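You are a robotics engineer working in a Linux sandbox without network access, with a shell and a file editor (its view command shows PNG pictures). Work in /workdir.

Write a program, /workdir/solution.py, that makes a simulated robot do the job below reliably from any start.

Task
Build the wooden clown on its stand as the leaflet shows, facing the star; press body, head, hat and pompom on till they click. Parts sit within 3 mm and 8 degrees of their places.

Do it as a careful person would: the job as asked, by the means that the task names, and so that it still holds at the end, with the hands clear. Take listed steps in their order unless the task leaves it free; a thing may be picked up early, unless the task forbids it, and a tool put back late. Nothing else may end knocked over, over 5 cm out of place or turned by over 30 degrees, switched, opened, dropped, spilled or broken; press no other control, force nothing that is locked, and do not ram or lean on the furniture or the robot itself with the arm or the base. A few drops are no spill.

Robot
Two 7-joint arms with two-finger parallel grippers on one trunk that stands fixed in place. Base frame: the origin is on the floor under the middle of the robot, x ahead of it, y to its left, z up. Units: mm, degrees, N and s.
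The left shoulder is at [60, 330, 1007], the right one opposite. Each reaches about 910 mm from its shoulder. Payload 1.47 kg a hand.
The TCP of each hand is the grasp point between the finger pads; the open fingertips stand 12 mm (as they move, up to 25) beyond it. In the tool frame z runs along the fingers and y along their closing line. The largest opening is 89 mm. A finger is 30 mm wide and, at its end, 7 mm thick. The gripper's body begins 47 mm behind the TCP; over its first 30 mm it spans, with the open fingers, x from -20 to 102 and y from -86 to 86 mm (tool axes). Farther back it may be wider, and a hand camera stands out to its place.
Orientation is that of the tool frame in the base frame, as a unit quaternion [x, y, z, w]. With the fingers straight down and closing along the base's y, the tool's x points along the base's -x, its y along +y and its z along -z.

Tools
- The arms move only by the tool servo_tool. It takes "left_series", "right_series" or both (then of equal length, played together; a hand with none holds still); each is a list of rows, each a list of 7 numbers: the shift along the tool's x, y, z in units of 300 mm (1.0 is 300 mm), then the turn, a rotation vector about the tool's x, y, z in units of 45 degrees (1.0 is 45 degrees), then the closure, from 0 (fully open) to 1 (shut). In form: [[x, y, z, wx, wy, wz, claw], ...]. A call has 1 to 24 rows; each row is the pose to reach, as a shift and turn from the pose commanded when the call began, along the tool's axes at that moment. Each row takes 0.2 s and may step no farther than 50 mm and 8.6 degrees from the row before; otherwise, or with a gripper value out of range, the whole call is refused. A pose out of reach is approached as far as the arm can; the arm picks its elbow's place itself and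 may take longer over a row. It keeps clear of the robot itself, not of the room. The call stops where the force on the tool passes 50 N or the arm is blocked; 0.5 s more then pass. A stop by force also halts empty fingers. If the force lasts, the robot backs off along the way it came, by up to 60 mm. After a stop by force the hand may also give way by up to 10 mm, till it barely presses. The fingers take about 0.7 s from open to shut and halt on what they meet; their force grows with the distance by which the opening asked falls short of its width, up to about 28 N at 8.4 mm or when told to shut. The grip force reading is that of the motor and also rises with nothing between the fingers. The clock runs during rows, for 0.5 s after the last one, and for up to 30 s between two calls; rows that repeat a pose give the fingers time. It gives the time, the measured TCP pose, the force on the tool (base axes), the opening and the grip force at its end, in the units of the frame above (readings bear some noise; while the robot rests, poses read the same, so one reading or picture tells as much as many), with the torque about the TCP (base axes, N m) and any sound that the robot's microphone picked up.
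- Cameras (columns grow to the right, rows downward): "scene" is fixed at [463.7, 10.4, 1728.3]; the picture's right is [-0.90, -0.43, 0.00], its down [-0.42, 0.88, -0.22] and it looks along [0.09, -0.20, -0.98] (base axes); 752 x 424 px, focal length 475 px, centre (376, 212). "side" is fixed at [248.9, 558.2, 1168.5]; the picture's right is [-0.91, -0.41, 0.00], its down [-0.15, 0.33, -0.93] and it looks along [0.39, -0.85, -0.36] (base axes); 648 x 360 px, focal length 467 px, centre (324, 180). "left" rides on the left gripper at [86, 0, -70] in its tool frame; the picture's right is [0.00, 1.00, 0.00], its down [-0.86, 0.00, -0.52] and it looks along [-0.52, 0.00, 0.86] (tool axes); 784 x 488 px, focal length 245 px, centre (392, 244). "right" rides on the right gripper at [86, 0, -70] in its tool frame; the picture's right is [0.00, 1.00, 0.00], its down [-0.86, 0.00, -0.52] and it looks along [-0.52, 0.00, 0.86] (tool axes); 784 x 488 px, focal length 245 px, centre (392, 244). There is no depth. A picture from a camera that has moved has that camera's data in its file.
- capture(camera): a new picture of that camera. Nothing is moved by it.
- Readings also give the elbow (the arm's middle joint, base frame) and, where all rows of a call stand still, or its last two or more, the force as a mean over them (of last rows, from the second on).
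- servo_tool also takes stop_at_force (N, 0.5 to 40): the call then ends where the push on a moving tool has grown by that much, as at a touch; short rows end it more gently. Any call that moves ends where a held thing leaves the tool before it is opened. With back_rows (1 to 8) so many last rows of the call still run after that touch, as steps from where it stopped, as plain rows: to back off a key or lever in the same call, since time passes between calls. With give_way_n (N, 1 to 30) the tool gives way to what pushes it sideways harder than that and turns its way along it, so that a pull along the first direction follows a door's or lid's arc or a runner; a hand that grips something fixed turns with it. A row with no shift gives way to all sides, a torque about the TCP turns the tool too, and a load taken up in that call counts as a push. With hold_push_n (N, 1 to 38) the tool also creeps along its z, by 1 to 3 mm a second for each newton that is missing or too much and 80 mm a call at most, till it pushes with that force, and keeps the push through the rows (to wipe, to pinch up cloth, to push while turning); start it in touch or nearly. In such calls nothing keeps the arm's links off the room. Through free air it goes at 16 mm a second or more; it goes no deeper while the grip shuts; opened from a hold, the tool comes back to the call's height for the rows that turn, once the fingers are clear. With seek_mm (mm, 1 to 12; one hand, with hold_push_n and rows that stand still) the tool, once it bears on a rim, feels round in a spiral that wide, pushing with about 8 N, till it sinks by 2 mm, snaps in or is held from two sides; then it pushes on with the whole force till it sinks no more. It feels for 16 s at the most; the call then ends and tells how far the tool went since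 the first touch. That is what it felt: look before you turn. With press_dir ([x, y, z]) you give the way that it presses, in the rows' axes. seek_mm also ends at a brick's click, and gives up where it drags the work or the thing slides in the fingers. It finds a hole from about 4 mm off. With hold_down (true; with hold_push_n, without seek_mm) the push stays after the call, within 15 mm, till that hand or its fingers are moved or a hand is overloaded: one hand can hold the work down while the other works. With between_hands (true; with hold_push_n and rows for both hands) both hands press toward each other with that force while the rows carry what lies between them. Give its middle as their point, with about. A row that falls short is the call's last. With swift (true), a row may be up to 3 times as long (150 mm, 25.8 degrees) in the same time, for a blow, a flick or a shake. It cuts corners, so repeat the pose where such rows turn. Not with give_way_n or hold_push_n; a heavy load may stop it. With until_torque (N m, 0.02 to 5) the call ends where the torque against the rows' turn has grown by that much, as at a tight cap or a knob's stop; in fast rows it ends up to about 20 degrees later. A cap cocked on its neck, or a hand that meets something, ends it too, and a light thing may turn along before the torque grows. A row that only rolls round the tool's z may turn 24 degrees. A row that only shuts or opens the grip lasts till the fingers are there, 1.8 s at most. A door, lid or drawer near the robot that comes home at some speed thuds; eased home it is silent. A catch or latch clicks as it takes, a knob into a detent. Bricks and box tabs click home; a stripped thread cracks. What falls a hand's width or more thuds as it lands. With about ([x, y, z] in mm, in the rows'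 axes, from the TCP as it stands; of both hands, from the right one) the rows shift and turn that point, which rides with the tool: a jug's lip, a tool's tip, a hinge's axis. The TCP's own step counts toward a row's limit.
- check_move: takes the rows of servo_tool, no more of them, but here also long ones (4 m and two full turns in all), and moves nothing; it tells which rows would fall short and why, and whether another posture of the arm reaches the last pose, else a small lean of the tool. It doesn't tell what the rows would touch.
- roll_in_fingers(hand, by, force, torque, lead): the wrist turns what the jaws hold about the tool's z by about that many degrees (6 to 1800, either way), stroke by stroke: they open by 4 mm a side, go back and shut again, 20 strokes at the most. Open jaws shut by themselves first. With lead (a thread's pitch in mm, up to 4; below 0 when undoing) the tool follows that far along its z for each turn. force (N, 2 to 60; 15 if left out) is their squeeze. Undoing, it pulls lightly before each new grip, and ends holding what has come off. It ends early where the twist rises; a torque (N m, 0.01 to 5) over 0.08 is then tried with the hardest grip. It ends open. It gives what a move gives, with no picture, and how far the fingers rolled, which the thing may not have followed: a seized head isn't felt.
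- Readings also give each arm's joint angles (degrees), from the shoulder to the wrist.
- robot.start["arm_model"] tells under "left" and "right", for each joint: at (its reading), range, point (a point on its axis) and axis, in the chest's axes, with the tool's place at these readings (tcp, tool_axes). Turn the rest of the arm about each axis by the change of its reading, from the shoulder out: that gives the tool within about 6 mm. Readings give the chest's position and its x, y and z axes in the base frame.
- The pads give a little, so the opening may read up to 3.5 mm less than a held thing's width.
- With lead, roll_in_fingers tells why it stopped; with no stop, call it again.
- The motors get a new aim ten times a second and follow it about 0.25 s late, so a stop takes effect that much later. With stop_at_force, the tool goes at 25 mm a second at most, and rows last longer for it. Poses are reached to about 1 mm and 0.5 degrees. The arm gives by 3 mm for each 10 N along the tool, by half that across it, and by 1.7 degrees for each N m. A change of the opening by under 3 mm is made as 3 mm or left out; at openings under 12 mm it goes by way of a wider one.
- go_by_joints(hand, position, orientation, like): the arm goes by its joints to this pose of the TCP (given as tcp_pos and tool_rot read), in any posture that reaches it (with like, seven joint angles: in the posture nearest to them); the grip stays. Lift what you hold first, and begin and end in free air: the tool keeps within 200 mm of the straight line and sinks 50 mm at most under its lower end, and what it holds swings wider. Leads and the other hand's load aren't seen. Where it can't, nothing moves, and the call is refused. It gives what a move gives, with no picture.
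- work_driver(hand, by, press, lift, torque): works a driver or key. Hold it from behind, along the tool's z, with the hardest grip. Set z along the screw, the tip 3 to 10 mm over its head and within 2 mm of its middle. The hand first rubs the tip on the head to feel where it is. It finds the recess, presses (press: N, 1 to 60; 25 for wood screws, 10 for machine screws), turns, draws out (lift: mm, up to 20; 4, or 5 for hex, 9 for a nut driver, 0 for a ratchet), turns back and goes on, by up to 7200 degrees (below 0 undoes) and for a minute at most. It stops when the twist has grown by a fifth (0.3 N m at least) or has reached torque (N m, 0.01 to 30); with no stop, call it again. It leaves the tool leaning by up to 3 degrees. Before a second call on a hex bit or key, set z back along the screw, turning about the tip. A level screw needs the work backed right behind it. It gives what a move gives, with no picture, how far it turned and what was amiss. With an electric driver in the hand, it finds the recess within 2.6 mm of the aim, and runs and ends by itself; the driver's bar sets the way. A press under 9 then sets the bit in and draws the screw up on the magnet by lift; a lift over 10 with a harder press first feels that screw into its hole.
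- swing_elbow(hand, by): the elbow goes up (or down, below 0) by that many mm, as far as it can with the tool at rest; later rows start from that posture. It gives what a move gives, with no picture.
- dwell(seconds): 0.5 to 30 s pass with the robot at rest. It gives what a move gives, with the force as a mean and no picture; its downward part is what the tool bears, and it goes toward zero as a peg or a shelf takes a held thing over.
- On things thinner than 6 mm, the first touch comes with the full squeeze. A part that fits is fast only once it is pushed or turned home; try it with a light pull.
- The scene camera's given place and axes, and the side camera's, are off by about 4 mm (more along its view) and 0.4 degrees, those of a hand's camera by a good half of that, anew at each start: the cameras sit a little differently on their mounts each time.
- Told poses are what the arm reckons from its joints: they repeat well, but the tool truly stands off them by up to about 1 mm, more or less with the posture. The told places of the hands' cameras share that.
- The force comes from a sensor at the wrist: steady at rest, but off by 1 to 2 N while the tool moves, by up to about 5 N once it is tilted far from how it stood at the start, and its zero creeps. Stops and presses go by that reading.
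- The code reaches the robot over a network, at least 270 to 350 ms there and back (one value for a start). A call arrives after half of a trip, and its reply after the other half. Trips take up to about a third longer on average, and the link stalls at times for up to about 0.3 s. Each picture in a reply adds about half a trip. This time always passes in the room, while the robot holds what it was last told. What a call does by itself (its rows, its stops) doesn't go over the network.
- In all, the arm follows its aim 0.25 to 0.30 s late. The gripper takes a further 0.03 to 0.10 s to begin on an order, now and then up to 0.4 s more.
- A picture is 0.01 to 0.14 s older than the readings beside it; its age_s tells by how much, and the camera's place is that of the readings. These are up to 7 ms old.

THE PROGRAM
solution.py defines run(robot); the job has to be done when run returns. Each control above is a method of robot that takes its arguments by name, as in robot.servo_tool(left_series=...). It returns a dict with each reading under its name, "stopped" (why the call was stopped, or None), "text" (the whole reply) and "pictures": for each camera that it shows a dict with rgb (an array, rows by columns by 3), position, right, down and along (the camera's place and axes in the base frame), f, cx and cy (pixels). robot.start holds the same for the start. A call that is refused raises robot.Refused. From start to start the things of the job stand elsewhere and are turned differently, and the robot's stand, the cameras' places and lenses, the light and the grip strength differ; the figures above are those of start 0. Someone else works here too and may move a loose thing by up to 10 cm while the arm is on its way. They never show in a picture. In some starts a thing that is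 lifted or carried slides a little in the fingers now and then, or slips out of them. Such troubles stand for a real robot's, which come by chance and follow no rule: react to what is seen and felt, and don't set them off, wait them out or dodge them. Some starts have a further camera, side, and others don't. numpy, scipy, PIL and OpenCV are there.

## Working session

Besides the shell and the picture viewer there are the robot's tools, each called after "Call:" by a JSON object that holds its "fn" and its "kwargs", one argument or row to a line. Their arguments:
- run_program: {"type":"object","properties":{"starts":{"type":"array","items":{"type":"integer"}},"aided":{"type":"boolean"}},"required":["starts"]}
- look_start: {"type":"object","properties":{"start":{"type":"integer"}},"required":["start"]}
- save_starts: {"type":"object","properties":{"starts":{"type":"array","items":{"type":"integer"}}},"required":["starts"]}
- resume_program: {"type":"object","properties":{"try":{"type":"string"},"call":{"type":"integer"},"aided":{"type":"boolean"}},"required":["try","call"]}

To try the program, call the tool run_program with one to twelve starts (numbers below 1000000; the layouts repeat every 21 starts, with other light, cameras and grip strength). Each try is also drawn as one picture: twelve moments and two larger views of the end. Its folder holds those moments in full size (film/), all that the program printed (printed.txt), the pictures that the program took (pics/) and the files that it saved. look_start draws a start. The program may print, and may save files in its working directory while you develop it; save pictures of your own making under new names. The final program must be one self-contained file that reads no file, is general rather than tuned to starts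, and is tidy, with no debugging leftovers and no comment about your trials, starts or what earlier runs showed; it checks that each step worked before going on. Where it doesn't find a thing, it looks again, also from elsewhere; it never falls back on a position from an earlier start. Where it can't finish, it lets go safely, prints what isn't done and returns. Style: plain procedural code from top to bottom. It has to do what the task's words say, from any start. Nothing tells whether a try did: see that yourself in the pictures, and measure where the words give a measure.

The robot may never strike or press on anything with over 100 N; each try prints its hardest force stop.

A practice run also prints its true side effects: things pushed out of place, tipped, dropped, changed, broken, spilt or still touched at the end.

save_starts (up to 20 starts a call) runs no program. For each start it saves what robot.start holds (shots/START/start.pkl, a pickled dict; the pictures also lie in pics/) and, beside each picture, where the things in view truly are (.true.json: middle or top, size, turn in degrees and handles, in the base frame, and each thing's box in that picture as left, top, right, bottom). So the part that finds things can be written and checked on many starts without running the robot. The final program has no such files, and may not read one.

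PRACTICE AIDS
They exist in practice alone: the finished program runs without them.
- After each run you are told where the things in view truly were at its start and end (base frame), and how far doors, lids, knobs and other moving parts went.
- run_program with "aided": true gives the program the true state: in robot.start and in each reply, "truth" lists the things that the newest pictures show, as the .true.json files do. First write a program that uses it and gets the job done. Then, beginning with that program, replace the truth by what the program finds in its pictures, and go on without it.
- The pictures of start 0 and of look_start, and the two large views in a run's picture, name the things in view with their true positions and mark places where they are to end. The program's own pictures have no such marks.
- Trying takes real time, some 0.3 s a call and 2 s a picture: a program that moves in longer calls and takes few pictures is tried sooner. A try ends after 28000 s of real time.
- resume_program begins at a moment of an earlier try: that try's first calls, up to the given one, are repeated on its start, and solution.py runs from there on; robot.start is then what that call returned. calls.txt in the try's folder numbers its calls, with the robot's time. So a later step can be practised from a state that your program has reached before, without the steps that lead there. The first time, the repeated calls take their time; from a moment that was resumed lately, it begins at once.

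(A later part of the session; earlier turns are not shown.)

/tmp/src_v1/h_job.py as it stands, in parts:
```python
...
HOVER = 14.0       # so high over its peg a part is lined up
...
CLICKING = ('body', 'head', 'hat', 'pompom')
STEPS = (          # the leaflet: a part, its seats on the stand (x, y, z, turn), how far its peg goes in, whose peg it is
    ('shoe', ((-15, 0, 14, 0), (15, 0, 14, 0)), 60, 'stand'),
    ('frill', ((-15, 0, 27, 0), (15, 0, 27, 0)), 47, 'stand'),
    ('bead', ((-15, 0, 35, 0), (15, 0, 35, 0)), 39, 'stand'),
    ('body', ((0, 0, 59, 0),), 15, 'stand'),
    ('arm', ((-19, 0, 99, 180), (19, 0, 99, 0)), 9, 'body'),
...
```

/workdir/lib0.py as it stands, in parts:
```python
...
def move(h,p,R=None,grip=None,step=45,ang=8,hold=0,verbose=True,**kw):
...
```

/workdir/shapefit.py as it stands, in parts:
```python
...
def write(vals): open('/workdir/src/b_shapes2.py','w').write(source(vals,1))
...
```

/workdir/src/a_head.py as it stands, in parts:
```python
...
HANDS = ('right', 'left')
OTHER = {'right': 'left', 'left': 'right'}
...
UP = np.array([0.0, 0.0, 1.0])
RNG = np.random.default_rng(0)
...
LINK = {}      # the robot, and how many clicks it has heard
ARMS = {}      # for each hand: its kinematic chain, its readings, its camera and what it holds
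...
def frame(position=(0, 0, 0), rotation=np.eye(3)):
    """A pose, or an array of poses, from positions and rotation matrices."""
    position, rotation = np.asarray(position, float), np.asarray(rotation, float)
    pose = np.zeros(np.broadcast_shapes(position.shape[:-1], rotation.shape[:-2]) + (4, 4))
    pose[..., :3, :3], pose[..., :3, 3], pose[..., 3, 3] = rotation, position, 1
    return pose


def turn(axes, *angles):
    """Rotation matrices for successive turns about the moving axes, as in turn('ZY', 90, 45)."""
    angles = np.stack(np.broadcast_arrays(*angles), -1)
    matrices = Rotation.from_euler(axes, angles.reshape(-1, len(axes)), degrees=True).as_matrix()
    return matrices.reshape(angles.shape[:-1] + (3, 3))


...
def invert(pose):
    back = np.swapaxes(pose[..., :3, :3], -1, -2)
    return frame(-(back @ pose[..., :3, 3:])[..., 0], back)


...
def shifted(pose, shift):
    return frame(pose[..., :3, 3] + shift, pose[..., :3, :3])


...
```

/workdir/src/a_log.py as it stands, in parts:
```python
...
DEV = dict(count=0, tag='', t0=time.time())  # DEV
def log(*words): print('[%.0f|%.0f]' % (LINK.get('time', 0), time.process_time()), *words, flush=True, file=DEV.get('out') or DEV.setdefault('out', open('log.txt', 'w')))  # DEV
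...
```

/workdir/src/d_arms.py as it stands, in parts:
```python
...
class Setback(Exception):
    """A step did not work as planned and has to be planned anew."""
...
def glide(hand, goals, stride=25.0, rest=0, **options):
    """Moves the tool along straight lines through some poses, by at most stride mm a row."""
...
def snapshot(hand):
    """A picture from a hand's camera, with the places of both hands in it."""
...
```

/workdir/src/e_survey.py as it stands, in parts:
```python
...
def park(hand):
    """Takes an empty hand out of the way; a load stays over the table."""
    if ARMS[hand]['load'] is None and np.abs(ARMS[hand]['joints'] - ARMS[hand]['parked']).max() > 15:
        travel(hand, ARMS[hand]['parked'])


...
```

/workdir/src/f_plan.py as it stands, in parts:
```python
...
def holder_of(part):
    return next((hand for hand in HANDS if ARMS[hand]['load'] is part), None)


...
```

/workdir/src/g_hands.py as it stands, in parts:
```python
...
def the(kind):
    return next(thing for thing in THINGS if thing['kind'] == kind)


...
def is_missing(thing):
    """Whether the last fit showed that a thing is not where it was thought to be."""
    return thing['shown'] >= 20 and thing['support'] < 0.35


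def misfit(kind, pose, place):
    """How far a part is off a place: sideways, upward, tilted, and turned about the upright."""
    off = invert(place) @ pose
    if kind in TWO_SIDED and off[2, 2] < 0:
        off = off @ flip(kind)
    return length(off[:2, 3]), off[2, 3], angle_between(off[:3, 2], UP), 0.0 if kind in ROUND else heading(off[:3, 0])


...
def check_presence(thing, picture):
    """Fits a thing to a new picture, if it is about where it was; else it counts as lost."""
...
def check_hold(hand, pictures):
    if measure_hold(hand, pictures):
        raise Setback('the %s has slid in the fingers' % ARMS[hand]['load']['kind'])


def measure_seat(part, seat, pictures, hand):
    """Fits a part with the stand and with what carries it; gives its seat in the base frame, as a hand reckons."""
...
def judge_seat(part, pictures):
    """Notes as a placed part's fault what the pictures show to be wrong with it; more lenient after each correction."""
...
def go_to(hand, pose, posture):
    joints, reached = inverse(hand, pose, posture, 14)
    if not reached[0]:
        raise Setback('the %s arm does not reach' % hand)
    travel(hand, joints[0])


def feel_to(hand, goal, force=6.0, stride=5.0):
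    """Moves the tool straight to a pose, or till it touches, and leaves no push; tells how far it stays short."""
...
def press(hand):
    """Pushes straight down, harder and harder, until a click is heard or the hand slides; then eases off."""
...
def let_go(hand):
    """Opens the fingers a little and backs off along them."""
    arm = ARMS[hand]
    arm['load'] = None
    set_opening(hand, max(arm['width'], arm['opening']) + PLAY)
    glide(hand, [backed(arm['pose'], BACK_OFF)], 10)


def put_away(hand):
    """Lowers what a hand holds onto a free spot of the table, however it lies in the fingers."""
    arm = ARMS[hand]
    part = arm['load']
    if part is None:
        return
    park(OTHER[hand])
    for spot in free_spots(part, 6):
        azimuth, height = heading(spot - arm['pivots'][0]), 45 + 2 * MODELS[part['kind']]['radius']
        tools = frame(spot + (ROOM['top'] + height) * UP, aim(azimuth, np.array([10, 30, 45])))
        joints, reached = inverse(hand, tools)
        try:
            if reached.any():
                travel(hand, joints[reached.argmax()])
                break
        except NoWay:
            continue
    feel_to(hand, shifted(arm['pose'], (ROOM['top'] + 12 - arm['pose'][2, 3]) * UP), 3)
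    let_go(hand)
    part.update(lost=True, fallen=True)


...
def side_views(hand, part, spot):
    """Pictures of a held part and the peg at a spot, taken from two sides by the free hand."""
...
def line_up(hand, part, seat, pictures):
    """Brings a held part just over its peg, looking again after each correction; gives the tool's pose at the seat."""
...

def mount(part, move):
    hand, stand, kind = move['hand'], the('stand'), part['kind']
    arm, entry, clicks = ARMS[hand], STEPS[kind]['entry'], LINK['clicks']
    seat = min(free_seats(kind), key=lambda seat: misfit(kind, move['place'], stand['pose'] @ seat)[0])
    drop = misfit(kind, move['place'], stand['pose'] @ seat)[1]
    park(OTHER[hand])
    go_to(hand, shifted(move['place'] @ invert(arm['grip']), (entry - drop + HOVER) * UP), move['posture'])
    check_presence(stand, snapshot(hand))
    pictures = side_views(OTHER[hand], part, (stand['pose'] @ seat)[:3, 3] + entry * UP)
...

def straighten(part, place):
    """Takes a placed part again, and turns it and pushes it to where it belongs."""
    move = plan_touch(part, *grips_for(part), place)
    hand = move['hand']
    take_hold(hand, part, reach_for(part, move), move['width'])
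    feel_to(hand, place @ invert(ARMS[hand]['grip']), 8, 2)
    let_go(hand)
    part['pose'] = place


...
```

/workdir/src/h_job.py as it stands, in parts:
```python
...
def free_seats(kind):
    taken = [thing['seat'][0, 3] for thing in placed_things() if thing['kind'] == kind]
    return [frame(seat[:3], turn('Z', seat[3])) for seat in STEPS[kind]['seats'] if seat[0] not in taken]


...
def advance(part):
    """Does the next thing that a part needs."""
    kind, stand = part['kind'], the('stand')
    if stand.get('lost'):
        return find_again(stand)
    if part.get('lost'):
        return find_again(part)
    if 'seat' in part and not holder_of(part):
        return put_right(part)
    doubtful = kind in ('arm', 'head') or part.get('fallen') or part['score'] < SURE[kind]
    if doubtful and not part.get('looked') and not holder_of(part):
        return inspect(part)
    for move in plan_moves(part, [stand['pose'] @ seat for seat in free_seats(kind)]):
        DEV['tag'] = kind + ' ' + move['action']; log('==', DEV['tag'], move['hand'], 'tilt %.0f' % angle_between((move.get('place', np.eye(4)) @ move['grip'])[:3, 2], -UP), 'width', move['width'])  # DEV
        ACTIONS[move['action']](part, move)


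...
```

```bash
cd /workdir && python3 - <<'EOF'
def sub(f,a,b,n=1):
    s=open(f).read(); assert s.count(a)==1,(f,a,s.count(a))
    open(f,'w').write(s.replace(a,b))
sub('src/d_arms.py',"part.update(lost=True, fallen=True)","part.update(lost='seat' not in part, fallen=True, looked=False)")
sub('src/h_job.py',"if 'seat' in part and not holder_of(part):","if 'seat' in part:")
f='src/g_hands.py'
s=open(f).read()
a=s.index("def mount(part"); b=s.index("def straighten")
s=s[:a]+'''def lower_onto(hand, part, seat, tool, drop):
    """Slides a held part down its peg, to a height of drop over its seat, and makes sure that it is on."""
    arm, kind = ARMS[hand], part['kind']
    entry = STEPS[kind]['entry']
    tool = shifted(tool, RNG.normal(0, min(0.3 * part.get('misses', 0), 1), 3) * [1, 1, 0])
    if feel_to(hand, shifted(tool, max(drop, entry - 7) * UP), 4, 1.5) < 4.5:
        feel_to(hand, shifted(tool, drop * UP), 6, 4)
    place = measure_seat(part, seat, [snapshot(each) for each in HANDS], hand)
    side, height, tilt, spin = misfit(kind, part['pose'], place)
    log('descended', kind, 'side %.1f height %.1f of %.0f tilt %.1f spin %.1f' % (side, height, drop, tilt, spin), 'hand', (arm['pose'] - tool)[:3, 3], 'F', arm['force'])  # DEV
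    if is_missing(part) or side > 3.5 or height > entry - 2.5 or tilt > 20:
        glide(hand, [shifted(arm['pose'], (tool[2, 3] + entry + HOVER - arm['pose'][2, 3]) * UP)], 10)
        part['misses'] = part.get('misses', 0) + 1
        raise Setback('the %s missed its peg' % kind)
    if abs(spin) > 1.5 or height > drop + 3:
        feel_to(hand, place @ frame(min(0, drop + 1 - height) * UP, turn('Z', -spin)) @ invert(place) @ arm['pose'])


def mount(part, move):
    hand, stand, kind = move['hand'], the('stand'), part['kind']
    arm, entry, clicks = ARMS[hand], STEPS[kind]['entry'], LINK['clicks']
    seat = min(free_seats(kind), key=lambda seat: misfit(kind, move['place'], stand['pose'] @ seat)[0])
    drop = misfit(kind, move['place'], stand['pose'] @ seat)[1]
    park(OTHER[hand])
    go_to(hand, shifted(move['place'] @ invert(arm['grip']), (entry - drop + HOVER) * UP), move['posture'])
    check_presence(stand, snapshot(hand))
    pictures = side_views(OTHER[hand], part, (stand['pose'] @ seat)[:3, 3] + entry * UP)
    check_hold(hand, pictures + [snapshot(hand)])
    try:
        lower_onto(hand, part, seat, line_up(hand, part, seat, pictures), drop)
        if DEV.get('peg press'): clicks += 1  # DEV
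        if kind in CLICKING and LINK['clicks'] == clicks:
            press(hand)
        let_go(hand)
    finally:
        if not holder_of(part):     # let go, or slipped out over its peg
            part.update(seat=seat, pose=stand['pose'] @ seat, clicked=LINK['clicks'] > clicks, lost=False,
                        fault='is not checked')
    judge_seat(part, [snapshot(hand), snapshot(OTHER[hand])])


'''+s[b:]
open(f,'w').write(s)
EOF
python3 build.py
```

```text
2188 lines
```

Call:
{"fn": "run_program", "kwargs": {
  "starts": [12,0],
  "aided": true
}}

```text
start 12: the program ran to its end; ended at 1793 s after 1049 calls; force stops 0; side effects: none; picture: runs/013_start12/film.png
truly, at the start (base frame, mm): doll stand middle [700.0, -145.0, 777.0], turned -90.0 degrees; clown shoe middle [776.0, -308.0, 747.0], turned -132.0 degrees; ankle frill middle [650.0, -52.0, 744.0], turned -60.0 degrees; striped leg bead middle [560.0, 121.0, 752.0], turned -8.0 degrees; clown arm middle [613.0, -110.0, 745.0], turned 32.0 degrees; clown shoe middle [805.0, -83.0, 747.0], turned 122.0 degrees; ankle frill middle [565.0, -444.0, 744.0], turned -180.0 degrees; striped leg bead middle [594.0, -215.0, 752.0], turned -74.0 degrees; clown arm middle [747.0, -229.0, 745.0], turned 134.0 degrees; neck ruff middle [626.0, -293.0, 744.0], turned -80.0 degrees; yarn hair ring middle [798.0, -166.0, 744.0], turned -35.0 degrees; wooden balloon middle [725.0, 17.0, 801.0], turned -90.0 degrees; clown body middle [654.0, -451.0, 759.0], turned -116.0 degrees; clown head middle [560.0, -306.0, 756.0], turned 2.0 degrees; clown hat middle [573.0, -162.0, 756.0], turned 29.0 degrees; pompom middle [693.0, -51.0, 748.0], turned 95.0 degrees
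truly, at the end (base frame, mm): doll stand middle [700.0, -142.0, 777.0], turned -89.0 degrees; clown shoe middle [691.0, -127.0, 760.0], turned 89.0 degrees; ankle frill middle [650.0, -52.0, 744.0], turned -60.0 degrees; striped leg bead middle [560.0, 121.0, 752.0], turned -8.0 degrees; clown arm middle [613.0, -110.0, 745.0], turned 32.0 degrees; clown shoe middle [691.0, -125.0, 773.0], turned 78.0 degrees; ankle frill middle [565.0, -444.0, 744.0], turned -180.0 degrees; striped leg bead middle [594.0, -215.0, 752.0], turned -74.0 degrees; clown arm middle [747.0, -229.0, 745.0], turned 134.0 degrees; neck ruff middle [626.0, -293.0, 744.0], turned -80.0 degrees; yarn hair ring middle [798.0, -166.0, 744.0], turned -35.0 degrees; wooden balloon middle [725.0, 17.0, 801.0], turned -90.0 degrees; clown body middle [654.0, -451.0, 759.0], turned -116.0 degrees; clown head middle [560.0, -306.0, 756.0], turned 2.0 degrees; clown hat middle [573.0, -162.0, 756.0], turned 29.0 degrees; pompom middle [693.0, -51.0, 748.0], turned 95.0 degrees
the left arm was stopped on its way
the shoe slipped out of the right hand
the shoe is nowhere to be seen
the shoe slipped out of the right hand
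the right hand got no hold of the shoe
the right hand got no hold of the shoe
the right arm was stopped on its way
the shoe is nowhere to be seen
the shoe is nowhere to be seen
the shoe is nowhere to be seen
the shoe is nowhere to be seen
the shoe is nowhere to be seen
the shoe is nowhere to be seen
not done: the shoe is not mounted
not done: the frill is not mounted
not done: the frill is not mounted
not done: the bead is not mounted
not done: the bead is not mounted
not done: the body is not mounted
not done: the arm is not mounted
not done: the arm is not mounted
not done: the ruff is not mounted
not done: the head is not mounted
not done: the hair is not mounted
not done: the hat is not mounted
not done: the pompom is not mounted
not done: the balloon is not mounted
the clown is not finished

start 0: the program ran to its end; ended at 2429 s after 1394 calls; force stops 0; side effects: none; picture: runs/013_start0/film.png
truly, at the start (base frame, mm): doll stand middle [660.0, -175.0, 777.0], turned -168.0 degrees; clown shoe middle [775.0, -90.0, 747.0], turned 135.0 degrees; ankle frill middle [559.0, -165.0, 744.0], turned 176.0 degrees; striped leg bead middle [650.0, 77.0, 752.0], turned -154.0 degrees; clown arm middle [504.0, -75.0, 745.0], turned -81.0 degrees; clown shoe middle [739.0, -407.0, 747.0], turned 143.0 degrees; ankle frill middle [565.0, -252.0, 744.0], turned 79.0 degrees; striped leg bead middle [513.0, -242.0, 752.0], turned -79.0 degrees; clown arm middle [568.0, 100.0, 745.0], turned 151.0 degrees; neck ruff middle [546.0, -413.0, 744.0], turned -92.0 degrees; yarn hair ring middle [740.0, -287.0, 744.0], turned -79.0 degrees; wooden balloon middle [725.0, 17.0, 801.0], turned -90.0 degrees; clown body middle [677.0, -62.0, 759.0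], turned 81.0 degrees; clown head middle [631.0, -269.0, 756.0], turned 119.0 degrees; clown hat middle [541.0, -330.0, 756.0], turned 13.0 degrees; pompom middle [663.0, -442.0, 748.0], turned -4.0 degrees
truly, at the end (base frame, mm): doll stand middle [664.0, -181.0, 777.0], turned -168.0 degrees; clown shoe middle [647.0, -174.0, 760.0], turned -167.0 degrees; ankle frill middle [649.0, -184.0, 771.0], turned -164.0 degrees; striped leg bead middle [678.0, -178.0, 787.0], turned 107.0 degrees; clown arm middle [504.0, -75.0, 745.0], turned -81.0 degrees; clown shoe middle [677.0, -168.0, 760.0], turned 11.0 degrees; ankle frill middle [679.0, -178.0, 771.0], turned -179.0 degrees; striped leg bead middle [678.0, -178.0, 811.0], turned 122.0 degrees; clown arm middle [568.0, 100.0, 745.0], turned 151.0 degrees; neck ruff middle [546.0, -413.0, 744.0], turned -92.0 degrees; yarn hair ring middle [740.0, -287.0, 744.0], turned -79.0 degrees; wooden balloon middle [725.0, 17.0, 801.0], turned -90.0 degrees; clown body middle [677.0, -62.0, 759.0], turned 81.0 degrees; clown head middle [631.0, -269.0, 756.0], turned 119.0 degrees; clown hat middle [541.0, -330.0, 756.0], turned 13.0 degrees; pompom middle [663.0, -442.0, 748.0], turned -4.0 degrees
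the shoe slipped out of the right hand
the left arm does not reach
the shoe has slid in the fingers
the left arm was stopped on its way
the left arm was stopped on its way
the right hand got no hold of the shoe
no free way for the left arm
no free way for the left arm
no free way for the left arm
the left arm was stopped on its way
no free way for the left arm
no free way for the left arm
no free way for the left arm
the left arm was stopped on its way
no free way for the left arm
no free way for the left arm
no free way for the left arm
no free way for the left arm
no free way for the left arm
the left arm was stopped on its way
no free way for the left arm
no free way for the left arm
the bead is nowhere to be seen
the bead is nowhere to be seen
the bead is nowhere to be seen
the bead is nowhere to be seen
the bead is nowhere to be seen
the bead is nowhere to be seen
the bead is nowhere to be seen
the bead is nowhere to be seen
the bead is nowhere to be seen
not done: the bead is not mounted
not done: the body is not mounted
not done: the arm is not mounted
not done: the arm is not mounted
not done: the ruff is not mounted
not done: the head is not mounted
not done: the hair is not mounted
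not done: the hat is not mounted
not done: the pompom is not mounted
not done: the balloon is not mounted
the clown is not finished
```

```bash
cd /workdir && ls -la --time-style=full-iso runs/013_start12/{p001.png,log.txt} runs/013_start0/{p001.png,log.txt,film.png} runs/013_start12/film.png; ls runs/013_start12/p*.png | wc -l;  ls runs/013_start0/p*.png | wc -l; tail -1 runs/013_start12/log.txt | cut -c1-100; tail -1 runs/013_start0/log.txt | cut -c1-100; grep -v -E "\] (hop|picture|  candidate|glide|watch)" runs/013_start12/log.txt | cut -c1-250 | sed -n 1,75p
```

```text
-rw-r--r-- 1 agent agent 1584412 1970-01-01 00:00:00.000000000 +0000 runs/013_start0/film.png
-rw-r--r-- 1 agent agent  155309 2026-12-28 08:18:19.787078825 +0000 runs/013_start0/log.txt
-rw-r--r-- 1 agent agent  481112 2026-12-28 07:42:39.543000601 +0000 runs/013_start0/p001.png
-rw-r--r-- 1 agent agent 1516874 1970-01-01 00:00:00.000000000 +0000 runs/013_start12/film.png
-rw-r--r-- 1 agent agent  109893 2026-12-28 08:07:25.207054901 +0000 runs/013_start12/log.txt
-rw-r--r-- 1 agent agent  483467 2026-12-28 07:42:39.219000589 +0000 runs/013_start12/p001.png
232
310
[1792|219] hop left [ 420.  380. 1080.] q [ -9. -39.  -1. 139.   3.  60. -11.] dq [ 0. -0. -0. -0. -
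[2427|352] hop left [ 420.  380. 1080.] q [ -9. -39.  -1. 139.   3.  60. -11.] dq [ 0. -0. -1.  0. -
[92|32] room 490.0 -588.0 856.0 clutter 6174 found 17 rack 1.99 stand 1.52 balloon 1.96 body 1.62 head 1.38 ruff 1.70 hair 1.94 hat 1.37 shoe 1.83 shoe 1.74 arm 1.76 arm 1.74 bead 1.24 bead 1.14 frill 1.35 frill 1.18 pompom 1.79
[92|33] plan shoe right total 2.5 first 1.1 grips 432 30
[92|33] == shoe pick right tilt 30 width 40.5
[128|34] still there? shoe support 0.89 of 94 moved [-0.3  0.4  0. ] [ 0. -0.  0.] <err [-0.   1.4 -0.7] tilt 0/0 yaw 0>
[134|34] gripped shoe opening 40.7 of 40.5
[136|34] hold shoe 1 support 0.92 of 122 score 1.56 shift [ 0.6 -0.3 -0.8] turn [ 0.2 -2.7 -0.1] <err [-0.6  0.8  1.4] tilt 3/0 yaw 0> 
[136|34] == shoe mount right tilt 30 width 40.5
[142|34] still there? stand support 0.92 of 104 moved [-0.4  0.3  0. ] [-0.  0.  0.] <err [-0.2  1.1 -0.4] tilt 0/0 yaw 0>
[152|35] STOPPED stopped (right hand): the held thing left the tool; the commanded pose is now the measured one [576.3  -0.2 858.8] [577.1   3.7 861.7]
[152|35] SETBACK the left arm was stopped on its way
[152|36] plan shoe right total 1.7 first 0.0 grips 433 1
[152|36] == shoe mount right tilt 30 width 40.5
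[158|36] SETBACK the shoe slipped out of the right hand
[195|41] inspected shoe score 0.98 <err [-3.9  2.4 -3.2] tilt 128/0 yaw 171>
[214|43] inspected shoe score 0.74 <err [-3.  14.1 -3.4] tilt 43/0 yaw 76>
[298|50] inspected shoe score 0.87 <err [-3.2  4.9 -2.5] tilt 123/0 yaw -3>
[298|50] SETBACK the shoe is nowhere to be seen
[298|63] plan shoe right total 10.6 first 1.1 grips 432 127
[298|63] == shoe pick right tilt 30 width 20.7
[322|63] still there? shoe support 0.81 of 93 moved [-0.6  0.5  0. ] [-0.  0. -1.] <err [ 0.1  1.3 -0.7] tilt 0/0 yaw -1>
[329|63] gripped shoe opening 20.9 of 20.7
[330|63] hold shoe 1 support 0.89 of 105 score 1.52 shift [0.4 0.  0.2] turn [-0.8 -2.4 -0.2] <err [-0.   0.6  0.3] tilt 3/0 yaw 1> 
[330|63] == shoe set down right tilt 30 width 20.7
[339|64] hold shoe 1 support 0.79 of 105 score 1.39 shift [ 0.9  0.  -0.2] turn [ 0.4 -1.5  0.8] <err [-0.6  0.8  0.7] tilt 2/0 yaw 1> 
[348|64] still there? shoe support 0.85 of 94 moved [-0.3  0.4  0. ] [-0.   0.  -1.3] <err [-0.6  1.  -0.8] tilt 0/0 yaw -0>
[366|66] inspected shoe score 1.74 <err [-0.7  1.   0.5] tilt 1/0 yaw 0>
[366|68] plan shoe right total 2.4 first 1.0 grips 432 51
[366|68] == shoe pick right tilt 31 width 40.5
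[379|68] still there? shoe support 0.86 of 93 moved [ 0.3 -0.3  0.1] [ 0.5 -0.2 -0.1] <err [-0.4  0.7  0.6] tilt 2/0 yaw 0>
[386|68] gripped shoe opening 38.2 of 40.5
[390|68] SETBACK the shoe slipped out of the right hand
[405|71] found again shoe [544.9 -58.3 745.2] score 1.78 <err [-0.2  1.4 -0.8] tilt 0/0 yaw -0>
[422|73] inspected shoe score 1.75 <err [-0.2  1.3  0.7] tilt 1/0 yaw -0>
[422|75] plan shoe right total 2.4 first 1.1 grips 432 53
[422|75] == shoe pick right tilt 31 width 40.5
[435|75] still there? shoe support 0.86 of 94 moved [ 0.1 -0.1  0. ] [ 0.  -0.   0.1] <err [-0.1  1.3  0.7] tilt 1/0 yaw -0>
[443|75] gripped shoe opening 0.0 of 40.5
[446|75] SETBACK the right hand got no hold of the shoe
[463|77] inspected shoe score 1.76 <err [0.  1.3 0.6] tilt 1/0 yaw 0>
[463|79] plan shoe right total 2.8 first 1.8 grips 432 49
[463|79] == shoe pick right tilt 1 width 40.5
[476|79] still there? shoe support 0.94 of 92 moved [ 0.3 -0.2 -0. ] [ 0.1  0.4 -1.3] <err [0.3 1.1 0.5] tilt 1/0 yaw -1>
[482|79] gripped shoe opening 0.0 of 40.5
[485|79] SETBACK the right hand got no hold of the shoe
[505|83] found again shoe [ 666.5 -112.7  760.8] score 1.81 <err [ 0.2  0.8 -1.2] tilt 178/0 yaw -180>
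[524|84] inspected shoe score 1.56 <err [ 0.   0.9 -0.8] tilt 176/0 yaw -180>
[524|97] plan shoe right total 12.0 first 2.0 grips 432 145
[524|97] == shoe pick right tilt 16 width 40.5
[543|97] still there? shoe support 0.94 of 94 moved [ 0.  -0.4  0.1] [-0.3  0.3 -0.5] <err [ 0.1  0.6 -0.7] tilt 177/0 yaw 180>
[550|97] gripped shoe opening 40.7 of 40.5
[551|97] hold shoe 1 support 0.81 of 123 score 1.48 shift [ 1.6  0.1 -0.5] turn [-1.8  0.9 -2.4] <err [0.3 0.9 0.4] tilt 178/0 yaw -178> 
[551|97] == shoe pass left tilt 45 width 22.4
[551|100] meeting [601.3 -66.8 900.2] cost 9.0 82 tools [array([-0.2,  0.9, -0.4]), array([ 0.4, -0.9, -0.4])]
[574|101] hold shoe 2 support 0.83 of 213 score 1.50 shift [0.5 0.1 0.3] turn [-2.7  0.8 -2.4] <err [-0.2  1.6  0.2] tilt 105/76 yaw -178> 
[580|101] gripped shoe opening 22.7 of 22.4
[584|101] hold shoe 2 support 0.82 of 204 score 1.41 shift [ 1.9  0.  -1.7] turn [ 1.   4.8 -0.8] <err [ 0.3  4.1 -0.5] tilt 100/76 yaw -179> 
[584|101] == shoe mount left tilt 45 width 22.4
[599|102] still there? stand support 0.88 of 88 moved [ 0.9 -0.8  0. ] [ 0.  -0.   0.1] <err [ 0.6  0.3 -0.4] tilt 0/0 yaw 0>
[604|103] refused right [ 27.2 -32.9  -2.8 139.1 -52.   77.9   9.2] [  57.5  -11.1   -6.9  149.3 -106.6   70.4   25.2] other [ 49.2  54.  -10.5  67.7 -34.2  32.9  68.7] it found no way there; nothing moved
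[604|103] refused right [ 27.2 -32.9  -2.8 139.1 -52.   77.9   9.2] [ 42.3 -22.   -4.8 144.2 -79.3  74.1  17.2] other [ 49.2  54.  -10.5  67.7 -34.2  32.9  68.7] it found no way there; nothing moved
[606|103] refused right [ 33.7 -27.5  -3.  141.8 -65.6  75.6  13.2] [ 45.6 -19.3  -4.9 145.6 -86.1  73.   19.2] other [ 49.3  54.  -10.5  67.7 -34.2  32.9  68.7] it found no way there; nothing moved
[606|103] refused right [ 33.7 -27.5  -3.  141.8 -65.6  75.6  13.2] [ 39.6 -23.4  -4.  143.7 -75.8  74.3  16.2] other [ 49.3  54.  -10.5  67.7 -34.2  32.9  68.7] it found no way there; nothing moved
[610|103] refused right [ 34.3 -24.9  -0.6 143.3 -71.5  73.5  14.8] [ 42.  -20.3  -2.7 145.3 -83.2  72.5  18.3] other [ 49.3  54.  -10.5  67.7 -34.2  32.9  68.7] it found no way there; nothing moved
[611|103] STOPPED right hand out of reach, approached as far as the arm can: row 1 (row 1: the arm would meet the other arm; short by 18.0 mm and 5.0 degrees) | right joints allow a turn about the tool's z of: [160.0, 0.0] [ 469.1 -301.9 1071.4] [ 48
[611|103] SETBACK the right arm was stopped on its way
[611|103] plan shoe left total 3.6 first 0.0 grips 433 1
[611|103] == shoe mount left tilt 40 width 22.4
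[619|103] still there? stand support 0.87 of 89 moved [-0.   0.3  0. ] [-0.   0.  -0.2] <err [ 0.6  0.7 -0.4] tilt 0/0 yaw -0>
[640|106] hold shoe 3 support 0.84 of 231 score 1.48 shift [-0.4 -0.3  0.8] turn [-0.4 -5.9 -0.1] <err [1.  0.3 2.4] tilt 6/175 yaw 180> 
[640|106]   fitted shoe 0.82/239 <err [0.9 0.4 1.4] tilt 6/175 yaw 180> stand 0.93/613 <err [ 0.7  0.3 -0.3] tilt 0/0 yaw 0> spread [0.3 0.3 0.3 1.2 0.4 0.6]
[640|106]   line up: shift [-2.8 -0.1 -9.9] swing 6.4
[645|106]   fitted shoe 0.82/197 <err [0.2 0.5 1.2] tilt 6/179 yaw -180> stand 0.96/397 <err [ 0.3  0.7 -0.1] tilt 0/0 yaw 0> spread [0.3 0.3 0.3 1.2 0.7 0.6]
[645|106]   line up: shift [-0.2  3.   0.5] swing 6.4
[648|106]   fitted shoe 0.76/206 <err [0.5 0.5 2. ] tilt 7/174 yaw -180> stand 0.94/396 <err [ 0.4  0.8 -0. ] tilt 0/0 yaw -0> spread [0.3 0.3 0.3 1.2 0.7 0.8]
[648|106]   line up: shift [1.4 3.  0.4] swing 6.8
```

```bash
cd /workdir && grep -v -E "\] (hop|picture|  candidate|glide|watch|refused)" runs/013_start12/log.txt | cut -c1-220 | sed -n 71,125p
```

```text
[652|107]   fitted shoe 0.73/208 <err [1.1 1.1 2. ] tilt 4/167 yaw -178> stand 0.95/393 <err [0.4 0.9 0.1] tilt 0/0 yaw 0> spread [0.3 0.3 0.3 1.3 0.6 0.7]
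[652|107]   line up: shift [1.  1.7 1.7] swing 4.2
[664|107]   fitted shoe 0.74/187 <err [-0.3  0.8  1.8] tilt 10/167 yaw 179> stand 0.95/380 <err [0.7 0.5 0.1] tilt 0/0 yaw 1> spread [0.3 0.3 0.3 1.1 0.8 0.8]
[664|107] descended shoe side 0.3 height 51.9 of 6 tilt 9.9 spin 2.4 hand [ 0.4 -0.6 46.8] F [0.9 0.6 0.4]
[670|107]   fitted shoe 0.09/191 <err [  0.4   2.4 -46.6] tilt 0/169 yaw 174> stand 0.87/443 <err [0.6 0.8 0.1] tilt 0/0 yaw 0> spread [0.5 0.6 0.6 1.9 1.7 3.2]
[670|107] SEAT shoe side 0.2 height 0.8 tilt 0.2 spin 1.2 is off its peg TRUE [-13. -10.  68.] size [23.0, 41.0, 13.0] tilt 169 yaw -172
[696|109]   fitted shoe 0.09/180 <err [  0.2   2.4 -49.4] tilt 0/169 yaw 173> stand 0.81/519 <err [0.1 0.6 0.1] tilt 0/0 yaw 0> spread [0.4 0.6 0.5 1.9 1.8 3.5]
[696|109] SEAT shoe side 0.1 height -2.1 tilt 0.1 spin 1.2 is off its peg TRUE [-13. -10.  68.] size [23.0, 41.0, 13.0] tilt 169 yaw -172
[715|113] found again shoe [578.5 -31.  747.1] score 1.79 <err [-1.1  0.9 -0.3] tilt 119/0 yaw -179>
[732|115] inspected shoe score 1.58 <err [-1.   1.1 -0.8] tilt 177/0 yaw -178>
[732|130] plan shoe left total 12.5 first 3.3 grips 3148 187
[732|130] == shoe pick left tilt 25 width 22.4
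[764|130] still there? shoe support 0.90 of 62 moved [ 1.2 -1.2 -0. ] [0.6 0.5 0. ] <err [ 0.2 -0.  -0.8] tilt 178/0 yaw -178>
[771|130] gripped shoe opening 22.7 of 22.4
[773|130] hold shoe 1 support 0.80 of 100 score 1.50 shift [ 0.8  0.4 -0.3] turn [-6.8 -0.2  0.6] <err [ 0.5 -1.   0.1] tilt 174/0 yaw 180> 
[773|130] == shoe pass right tilt 0 width 40.5
[773|133] meeting [ 561.3 -117.3  951.5] cost 9.3 57 tools [array([0.1, 0.9, 0.3]), array([-0.2, -1. ,  0. ])]
[791|134] hold shoe 2 support 0.86 of 208 score 1.45 shift [-0.   0.4  0.4] turn [0.6 0.5 2.6] <err [ 0.1  0.2 -0.5] tilt 108/69 yaw -177> 
[797|134] gripped shoe opening 40.7 of 40.5
[801|134] hold shoe 2 support 0.88 of 221 score 1.40 shift [0.6 0.3 0.6] turn [ 1.4 -5.  -0. ] <err [-0.3 -0.9  0.5] tilt 107/69 yaw -172> 
[801|134] == shoe mount right tilt 0 width 40.5
[820|134] still there? stand support 0.82 of 192 moved [-0.2  0.1  0. ] [ 0.  -0.   0.2] <err [-0.   0.7  0.2] tilt 0/0 yaw 0>
[835|136] hold shoe 3 support 0.73 of 264 score 1.33 shift [ 0.1 -0.1  2.4] turn [-0.8  3.6 -4.9] <err [-0.1  1.   1.4] tilt 4/173 yaw 179> 
[835|136]   fitted shoe 0.74/265 <err [-0.1  0.9  1.5] tilt 4/173 yaw 180> stand 0.80/703 <err [-0.1  0.6  0.2] tilt 0/0 yaw 0> spread [0.3 0.3 0.3 1.1 0.6 0.5]
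[835|136]   line up: shift [ 0.8 -1.8 -7.8] swing 6.3
[840|137]   fitted shoe 0.81/205 <err [-0.8  1.2  1.9] tilt 1/175 yaw 180> stand 0.90/463 <err [-0.1  0.6  0.1] tilt 0/0 yaw 0> spread [0.3 0.3 0.3 1.3 0.6 0.6]
[840|137]   line up: shift [ 0.6 -0.6 -0.3] swing 0.7
[849|137]   fitted shoe 0.51/155 <err [-0.  -0.2  2.3] tilt 1/176 yaw -177> stand 0.89/530 <err [0.1 0.6 0.1] tilt 0/0 yaw -0> spread [0.3 0.4 0.4 2.5 1.4 1.2]
[849|137] descended shoe side 0.4 height 15.3 of 0 tilt 1.2 spin 2.0 hand [ 0.2  1.2 14.7] F [-0.3  0.   1. ]
[856|137]   fitted shoe 0.53/157 <err [-0.7  0.9  1.9] tilt 1/179 yaw 179> stand 0.90/496 <err [-0.8  0.8  0. ] tilt 0/0 yaw -0> spread [0.4 0.3 0.7 1.8 1.7 1.2]
[856|137] SEAT shoe side 0.8 height 1.3 tilt 0.7 spin 11.2 sits askew TRUE [-12.2  -9.8  20. ] size [23.0, 41.0, 13.0] tilt 179 yaw -168
[886|138]   fitted shoe 0.50/190 <err [-0.3  0.8  2.4] tilt 1/179 yaw -180> stand 0.86/538 <err [-0.3  0.5  0.1] tilt 0/0 yaw -0> spread [0.3 0.3 0.3 1.6 1.1 1. ]
[886|138] SEAT shoe side 0.6 height 1.6 tilt 0.7 spin 12.7 sits askew TRUE [-12.2  -9.8  20. ] size [23.0, 41.0, 13.0] tilt 179 yaw -168
[886|139] plan touch shoe right cost 2.7 tilt 1
[896|139] still there? shoe support 0.60 of 66 moved [0.2 0.1 0. ] [ 0.1 -0.   1.1] <err [-0.1  0.9  2.4] tilt 1/179 yaw -179>
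[902|139] gripped shoe opening 40.7 of 40.5
[927|141]   fitted shoe 0.47/218 <err [-0.6  0.8  2.2] tilt 1/179 yaw -178> stand 0.89/558 <err [0.4 0.7 0.2] tilt 0/0 yaw -0> spread [0.3 0.3 0.3 1.5 1.1 0.8]
[927|141] SEAT shoe side 0.2 height 1.2 tilt 1.1 spin 0.0 None TRUE [-15.2  -8.7  20. ] size [23.0, 41.0, 13.0] tilt 179 yaw 178
[948|142] inspected shoe score -0.24 <err [-120.6   83.8  -12. ] tilt 2/179 yaw 74>
[991|146] inspected shoe score 1.01 <err [-109.2  290.6   -0.9] tilt 123/178 yaw 1>
[1082|154] inspected shoe score 0.67 <err [-94.1 262.3 -20.4] tilt 135/178 yaw -132>
[1102|155] inspected shoe score 0.53 <err [-115.2  287.   -23.1] tilt 13/178 yaw -92>
[1102|155] SETBACK the shoe is nowhere to be seen
[1139|159] inspected shoe score 0.83 <err [-113.6  281.1   -4.5] tilt 81/178 yaw 135>
[1231|167] inspected shoe score 0.78 <err [-112.4  246.8  -24.7] tilt 167/178 yaw -157>
[1251|169] inspected shoe score 0.68 <err [-125.6  284.1  -23.5] tilt 8/178 yaw -131>
[1251|169] SETBACK the shoe is nowhere to be seen
[1357|179] inspected shoe score 0.96 <err [-107.2  290.7   -3.5] tilt 57/178 yaw -160>
[1378|180] inspected shoe score 0.62 <err [-123.7  288.4  -23.7] tilt 82/178 yaw 98>
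[1378|180] SETBACK the shoe is nowhere to be seen
[1422|185] inspected shoe score 0.75 <err [-98.4 252.1 -22.4] tilt 71/178 yaw 134>
[1512|193] inspected shoe score 0.99 <err [-110.5  294.     2.2] tilt 124/178 yaw -2>
[1512|193] SETBACK the shoe is nowhere to be seen
[1620|204] inspected shoe score 0.99 <err [-108.9  284.4   -1.6] tilt 49/178 yaw -16>
[1635|205] inspected shoe score 0.84 <err [-106.9  289.4   -0.6] tilt 40/178 yaw 15>
```

```bash
cd /workdir && grep -v -E "\] (hop|picture|  candidate|glide|watch|refused)" runs/013_start0/log.txt | cut -c1-200 | sed -n 1,90p
```

```text
[94|30] room 490.0 -590.0 856.0 clutter 6229 found 16 rack 1.93 stand 1.46 balloon 1.96 body 1.66 head 1.71 ruff 1.60 hair 1.92 hat 1.19 shoe 1.76 shoe 1.74 arm 1.68 arm 1.60 bead 1.30 bead 1.19 frill
[94|31] plan shoe right total 2.5 first 1.1 grips 432 32
[94|31] == shoe pick right tilt 30 width 40.5
[129|31] still there? shoe support 0.83 of 94 moved [-0.1 -1.3  0. ] [-0.  -0.   1.2] <err [-0.1 -1.5 -0.8] tilt 0/0 yaw 2>
[134|31] gripped shoe opening 40.9 of 40.5
[136|31] hold shoe 1 support 0.92 of 128 score 1.61 shift [ 0.2 -0.1 -0.8] turn [-1.  -3.7  1.1] <err [ 0.3 -1.2  0.7] tilt 4/0 yaw 0> 
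[136|31] == shoe mount right tilt 30 width 40.5
[142|31] SETBACK the shoe slipped out of the right hand
[162|34] found again shoe [ 755.3 -325.5  745.2] score 1.62 <err [-0.5 -0.1  0.2] tilt 0/179 yaw -178>
[184|36] inspected shoe score 1.71 <err [-0.7 -1.   1.1] tilt 179/179 yaw 1>
[184|48] plan shoe right total 10.5 first 1.1 grips 432 127
[184|48] == shoe pick right tilt 29 width 22.4
[206|48] still there? shoe support 0.87 of 81 moved [0.2 0.  0. ] [ 0.3 -0.1 -0.3] <err [-0.6 -1.   1.2] tilt 179/179 yaw 1>
[212|48] gripped shoe opening 22.9 of 22.4
[214|48] hold shoe 1 support 0.82 of 81 score 1.33 shift [ 1.4  0.1 -2.4] turn [ 0.2 -1.6 -1.2] <err [-0.4 -1.3  4.2] tilt 177/179 yaw 1> 
[214|48] == shoe pass left tilt 30 width 40.5
[214|52] meeting [574.3 -85.3 895.7] cost 8.8 96 tools [array([-0.4,  0.8, -0.4]), array([ 0.5, -0.8, -0.3])]
[235|52] hold shoe 2 support 0.86 of 221 score 1.52 shift [-1.2  0.   0.7] turn [-0.4 -0.8 -0.9] <err [-0.  -0.6 -0.1] tilt 91/92 yaw 2> 
[242|52] gripped shoe opening 40.3 of 40.5
[246|52] hold shoe 2 support 0.84 of 216 score 1.41 shift [-0.8 -0.7  3. ] turn [-2.9  7.1  2.9] <err [-0.1  0.6  0.4] tilt 88/97 yaw 9> 
[246|52] == shoe mount left tilt 30 width 40.5
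[251|52] SETBACK the left arm does not reach
[251|65] plan shoe left total 9.6 first 0.0 grips 433 114
[251|65] == shoe set down left tilt 23 width 40.5
[272|65] hold shoe 1 support 0.91 of 115 score 1.57 shift [ 0.6 -0.2 -0.6] turn [ -3.6 -10.3  -2.6] <err [0.3 0.7 0.6] tilt 12/10 yaw -0> SLID
[272|65] SETBACK the shoe has slid in the fingers
[272|77] plan shoe left total 9.5 first 0.0 grips 433 108
[272|77] == shoe set down left tilt 34 width 40.5
[287|77] hold shoe 1 support 0.88 of 115 score 1.53 shift [ 0.3 -0.1 -0.2] turn [-0.8 -0.4 -0.7] <err [0.7 0.4 1. ] tilt 1/3 yaw -1> 
[297|77] still there? shoe support 0.79 of 95 moved [-0.2 -0.3  0. ] [0.  0.  0.2] <err [ 0.5  0.3 -0.8] tilt 0/0 yaw 0>
[297|78] plan shoe right total 3.5 first 1.5 grips 432 8
[297|78] == shoe pick right tilt 15 width 22.4
[312|79] still there? shoe support 0.90 of 92 moved [-0. -1. -0.] [-0.  -0.  -0.2] <err [ 0.2 -1.1 -0.8] tilt 0/0 yaw 0>
[318|79] gripped shoe opening 22.9 of 22.4
[320|79] hold shoe 1 support 0.85 of 121 score 1.66 shift [ 1.2  0.1 -0.3] turn [-0.9  0.8 -0.9] <err [-0.2 -1.2  0.1] tilt 1/0 yaw -0> 
[320|79] == shoe mount right tilt 15 width 22.4
[326|79] still there? stand support 0.84 of 97 moved [ 0.  -0.9  0. ] [ 0.  -0.   0.1] <err [-0.4 -1.  -0.4] tilt 0/0 yaw 0>
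[338|80] STOPPED left joints allow a turn about the tool's z of: [360.0, -280.0] | stopped in row 4 (left hand): the force on the tool changed by as much as was asked (hand on the other arm); the comm
[338|80] SETBACK the left arm was stopped on its way
[338|80] plan shoe right total 2.5 first 0.0 grips 433 1
[338|80] == shoe mount right tilt 15 width 22.4
[347|81] still there? stand support 0.82 of 97 moved [-0.1 -0.1  0. ] [ 0. -0. -0.] <err [-0.5 -1.2 -0.4] tilt 0/0 yaw 0>
[359|82] STOPPED left joints allow a turn about the tool's z of: [360.0, -300.0] | stopped in row 5 (left hand): the force on the tool changed by as much as was asked (hand on the other arm); the comm
[359|82] SETBACK the left arm was stopped on its way
[359|82] plan shoe right total 2.5 first 0.0 grips 433 1
[359|82] == shoe mount right tilt 15 width 22.4
[368|82] still there? stand support 0.84 of 95 moved [0.1 0.  0. ] [0.  0.  0.1] <err [-0.4 -1.2 -0.4] tilt 0/0 yaw 0>
[391|84] hold shoe 3 support 0.85 of 216 score 1.46 shift [ 1.9  0.3 -0.5] turn [-0.3 -0.9  0.6] <err [-0.5 -0.6  1. ] tilt 1/0 yaw -1> 
[391|84]   fitted shoe 0.85/217 <err [-0.4 -1.   0.6] tilt 1/0 yaw -1> stand 0.96/545 <err [-0.4 -0.5 -0.4] tilt 0/0 yaw 0> spread [0.3 0.4 0.3 0.5 1.2 0.6]
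[391|84]   line up: shift [  0.3  -0.3 -10.1] swing 0.7
[395|85]   fitted shoe 0.85/138 <err [ 0.3 -1.1 -0. ] tilt 3/1 yaw -2> stand 0.91/239 <err [-0.3 -0.6 -0.3] tilt 0/0 yaw 0> spread [0.3 0.5 0.6 1.6 1.9 0.8]
[395|85]   line up: shift [-0.6 -0.3  1. ] swing 3.2
[404|85]   fitted shoe 0.65/109 <err [-0.   0.4  2. ] tilt 1/3 yaw -1> stand 0.83/174 <err [-0.6 -1.1 -0.2] tilt 0/0 yaw -0> spread [0.4 0.9 1.3 3.  2.7 1.1]
[404|85] descended shoe side 1.3 height 2.6 of 0 tilt 0.7 spin -0.1 hand [-0.4 -0.4  0.4] F [-0.2 -0.5  0.8]
[409|85]   fitted shoe 0.82/121 <err [-1.6 -0.9  0.4] tilt 1/0 yaw -1> stand 0.92/225 <err [-0.6 -0.8 -0.2] tilt 0/0 yaw 0> spread [0.3 0.4 0.8 1.8 1.7 1.1]
[409|85] SEAT shoe side 1.1 height 1.1 tilt 0.8 spin 0.9 None TRUE [ 15.2 -10.4  21. ] size [23.0, 41.0, 13.0] tilt 0 yaw 2
[437|88] inspected shoe score 1.75 <err [ 0.8 -1.2  0.3] tilt 1/0 yaw 1>
[437|90] plan shoe right total 2.4 first 1.0 grips 432 43
[437|90] == shoe pick right tilt 31 width 40.5
[449|90] still there? shoe support 0.81 of 94 moved [-0.  -0.5  0.1] [ 0.4 -0.3 -0. ] <err [ 0.8 -1.7  0.4] tilt 1/0 yaw 1>
[457|90] gripped shoe opening 0.0 of 40.5
[460|90] SETBACK the right hand got no hold of the shoe
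[478|92] inspected shoe score 1.69 <err [ 0.1 -1.7 -0.7] tilt 176/0 yaw -179>
[478|104] plan shoe left total 10.6 first 1.1 grips 432 144
[478|104] == shoe pick left tilt 49 width 22.4
[507|104] still there? shoe support 0.93 of 96 moved [-0.4  2.5 -0.1] [ 0.1 -0.2 -0.9] <err [-0.3  0.8 -0.7] tilt 176/0 yaw 180>
[513|104] gripped shoe opening 22.9 of 22.4
[514|104] hold shoe 1 support 0.84 of 129 score 1.58 shift [ 2.2  0.  -1.4] turn [-1.8  8.9 -1.4] <err [-0.5  0.7  2.5] tilt 167/0 yaw 179> 
[514|104] == shoe pass right tilt 30 width 40.5
[514|108] meeting [578.9 -85.6 846.3] cost 7.3 120 tools [array([-0.1,  0.8, -0.6]), array([ 0.3, -0.9, -0.2])]
[534|109] hold shoe 2 support 0.87 of 221 score 1.34 shift [ 0.9 -0.1 -0. ] turn [-2.5 -0.  -2.2] <err [-0.1  0.9 -0.4] tilt 65/120 yaw -177> 
[541|109] gripped shoe opening 41.2 of 40.5
[544|109] hold shoe 2 support 0.79 of 221 score 1.39 shift [ 1.7 -0.  -1.8] turn [-4.8 -1.7 -1.7] <err [ 1.8 -1.4  1.2] tilt 62/120 yaw -175> 
[544|109] == shoe mount right tilt 30 width 40.5
[568|109] still there? stand support 0.87 of 99 moved [ 0.9 -0.7  0. ] [ 0. -0. -0.] <err [ 0.3 -1.5 -0.2] tilt 0/0 yaw 0>
[584|112] hold shoe 3 support 0.81 of 201 score 1.41 shift [-0.5 -0.4  0.2] turn [4.4 5.1 0.3] <err [ 0.6 -1.3  1.5] tilt 6/174 yaw -179> 
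[584|112]   fitted shoe 0.76/200 <err [ 0.3 -1.1  1.3] tilt 8/174 yaw -179> stand 0.95/605 <err [ 0.3 -1.2 -0. ] tilt 0/0 yaw 0> spread [0.3 0.3 0.3 0.6 0.9 0.8]
[584|112]   line up: shift [ 3.3  2.2 -9.5] swing 7.9
[589|112]   fitted shoe 0.72/212 <err [-0.3 -0.5  1.1] tilt 1/176 yaw -178> stand 0.91/390 <err [ 0.5 -1.2  0.1] tilt 0/0 yaw 0> spread [0.3 0.3 0.3 0.6 1.  0.8]
[589|112]   line up: shift [ 0.6  0.1 -0.4] swing 1.2
[598|112]   fitted shoe 0.60/160 <err [ 1.  -1.1  2.2] tilt 7/177 yaw 180> stand 0.91/352 <err [ 1.  -1.1  0.2] tilt 0/0 yaw -0> spread [0.3 0.3 0.4 1.2 1.7 0.9]
[598|112] descended shoe side 0.5 height 2.3 of 0 tilt 6.6 spin -1.3 hand [ 0.1 -0.9  1. ] F [-0.3 -0.2  1.8]
[604|113]   fitted shoe 0.73/151 <err [ 0.2 -0.2  2.7] tilt 3/179 yaw 179> stand 0.95/424 <err [ 0.2 -0.9  0.2] tilt 0/0 yaw -0> spread [0.3 0.3 0.4 1.  1.6 1.1]
[604|113] SEAT shoe side 1.3 height 1.6 tilt 2.6 spin -2.3 None TRUE [-14.4 -10.2  20. ] size [23.0, 41.0, 13.0] tilt 179 yaw 178
[604|116] plan frill right total 1.7 first 1.1 grips 78 12
[604|116] == frill pick right tilt 60 width 25.8
[624|116] still there? frill support 0.81 of 74 moved [ 0.5 -1.3 -0. ] [0.  0.  0.1] <err [ 0.2 -1.9 -0. ] tilt 0/0 yaw 0>
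[630|116] gripped frill opening 25.9 of 25.8
[632|116]   rival score 0.67 support 0.49 against 0.67 0.58 <err [-1.4 -3.7 -7.4] tilt 12/0 yaw 0>
[632|116] hold frill 1 support 0.58 of 91 score 0.67 shift [ 1.6 -0.  -1.9] turn [ 0.  -0.2 -0.1] <err [ 0.1 -1.4  1.3] tilt 0/0 yaw 0> 
```

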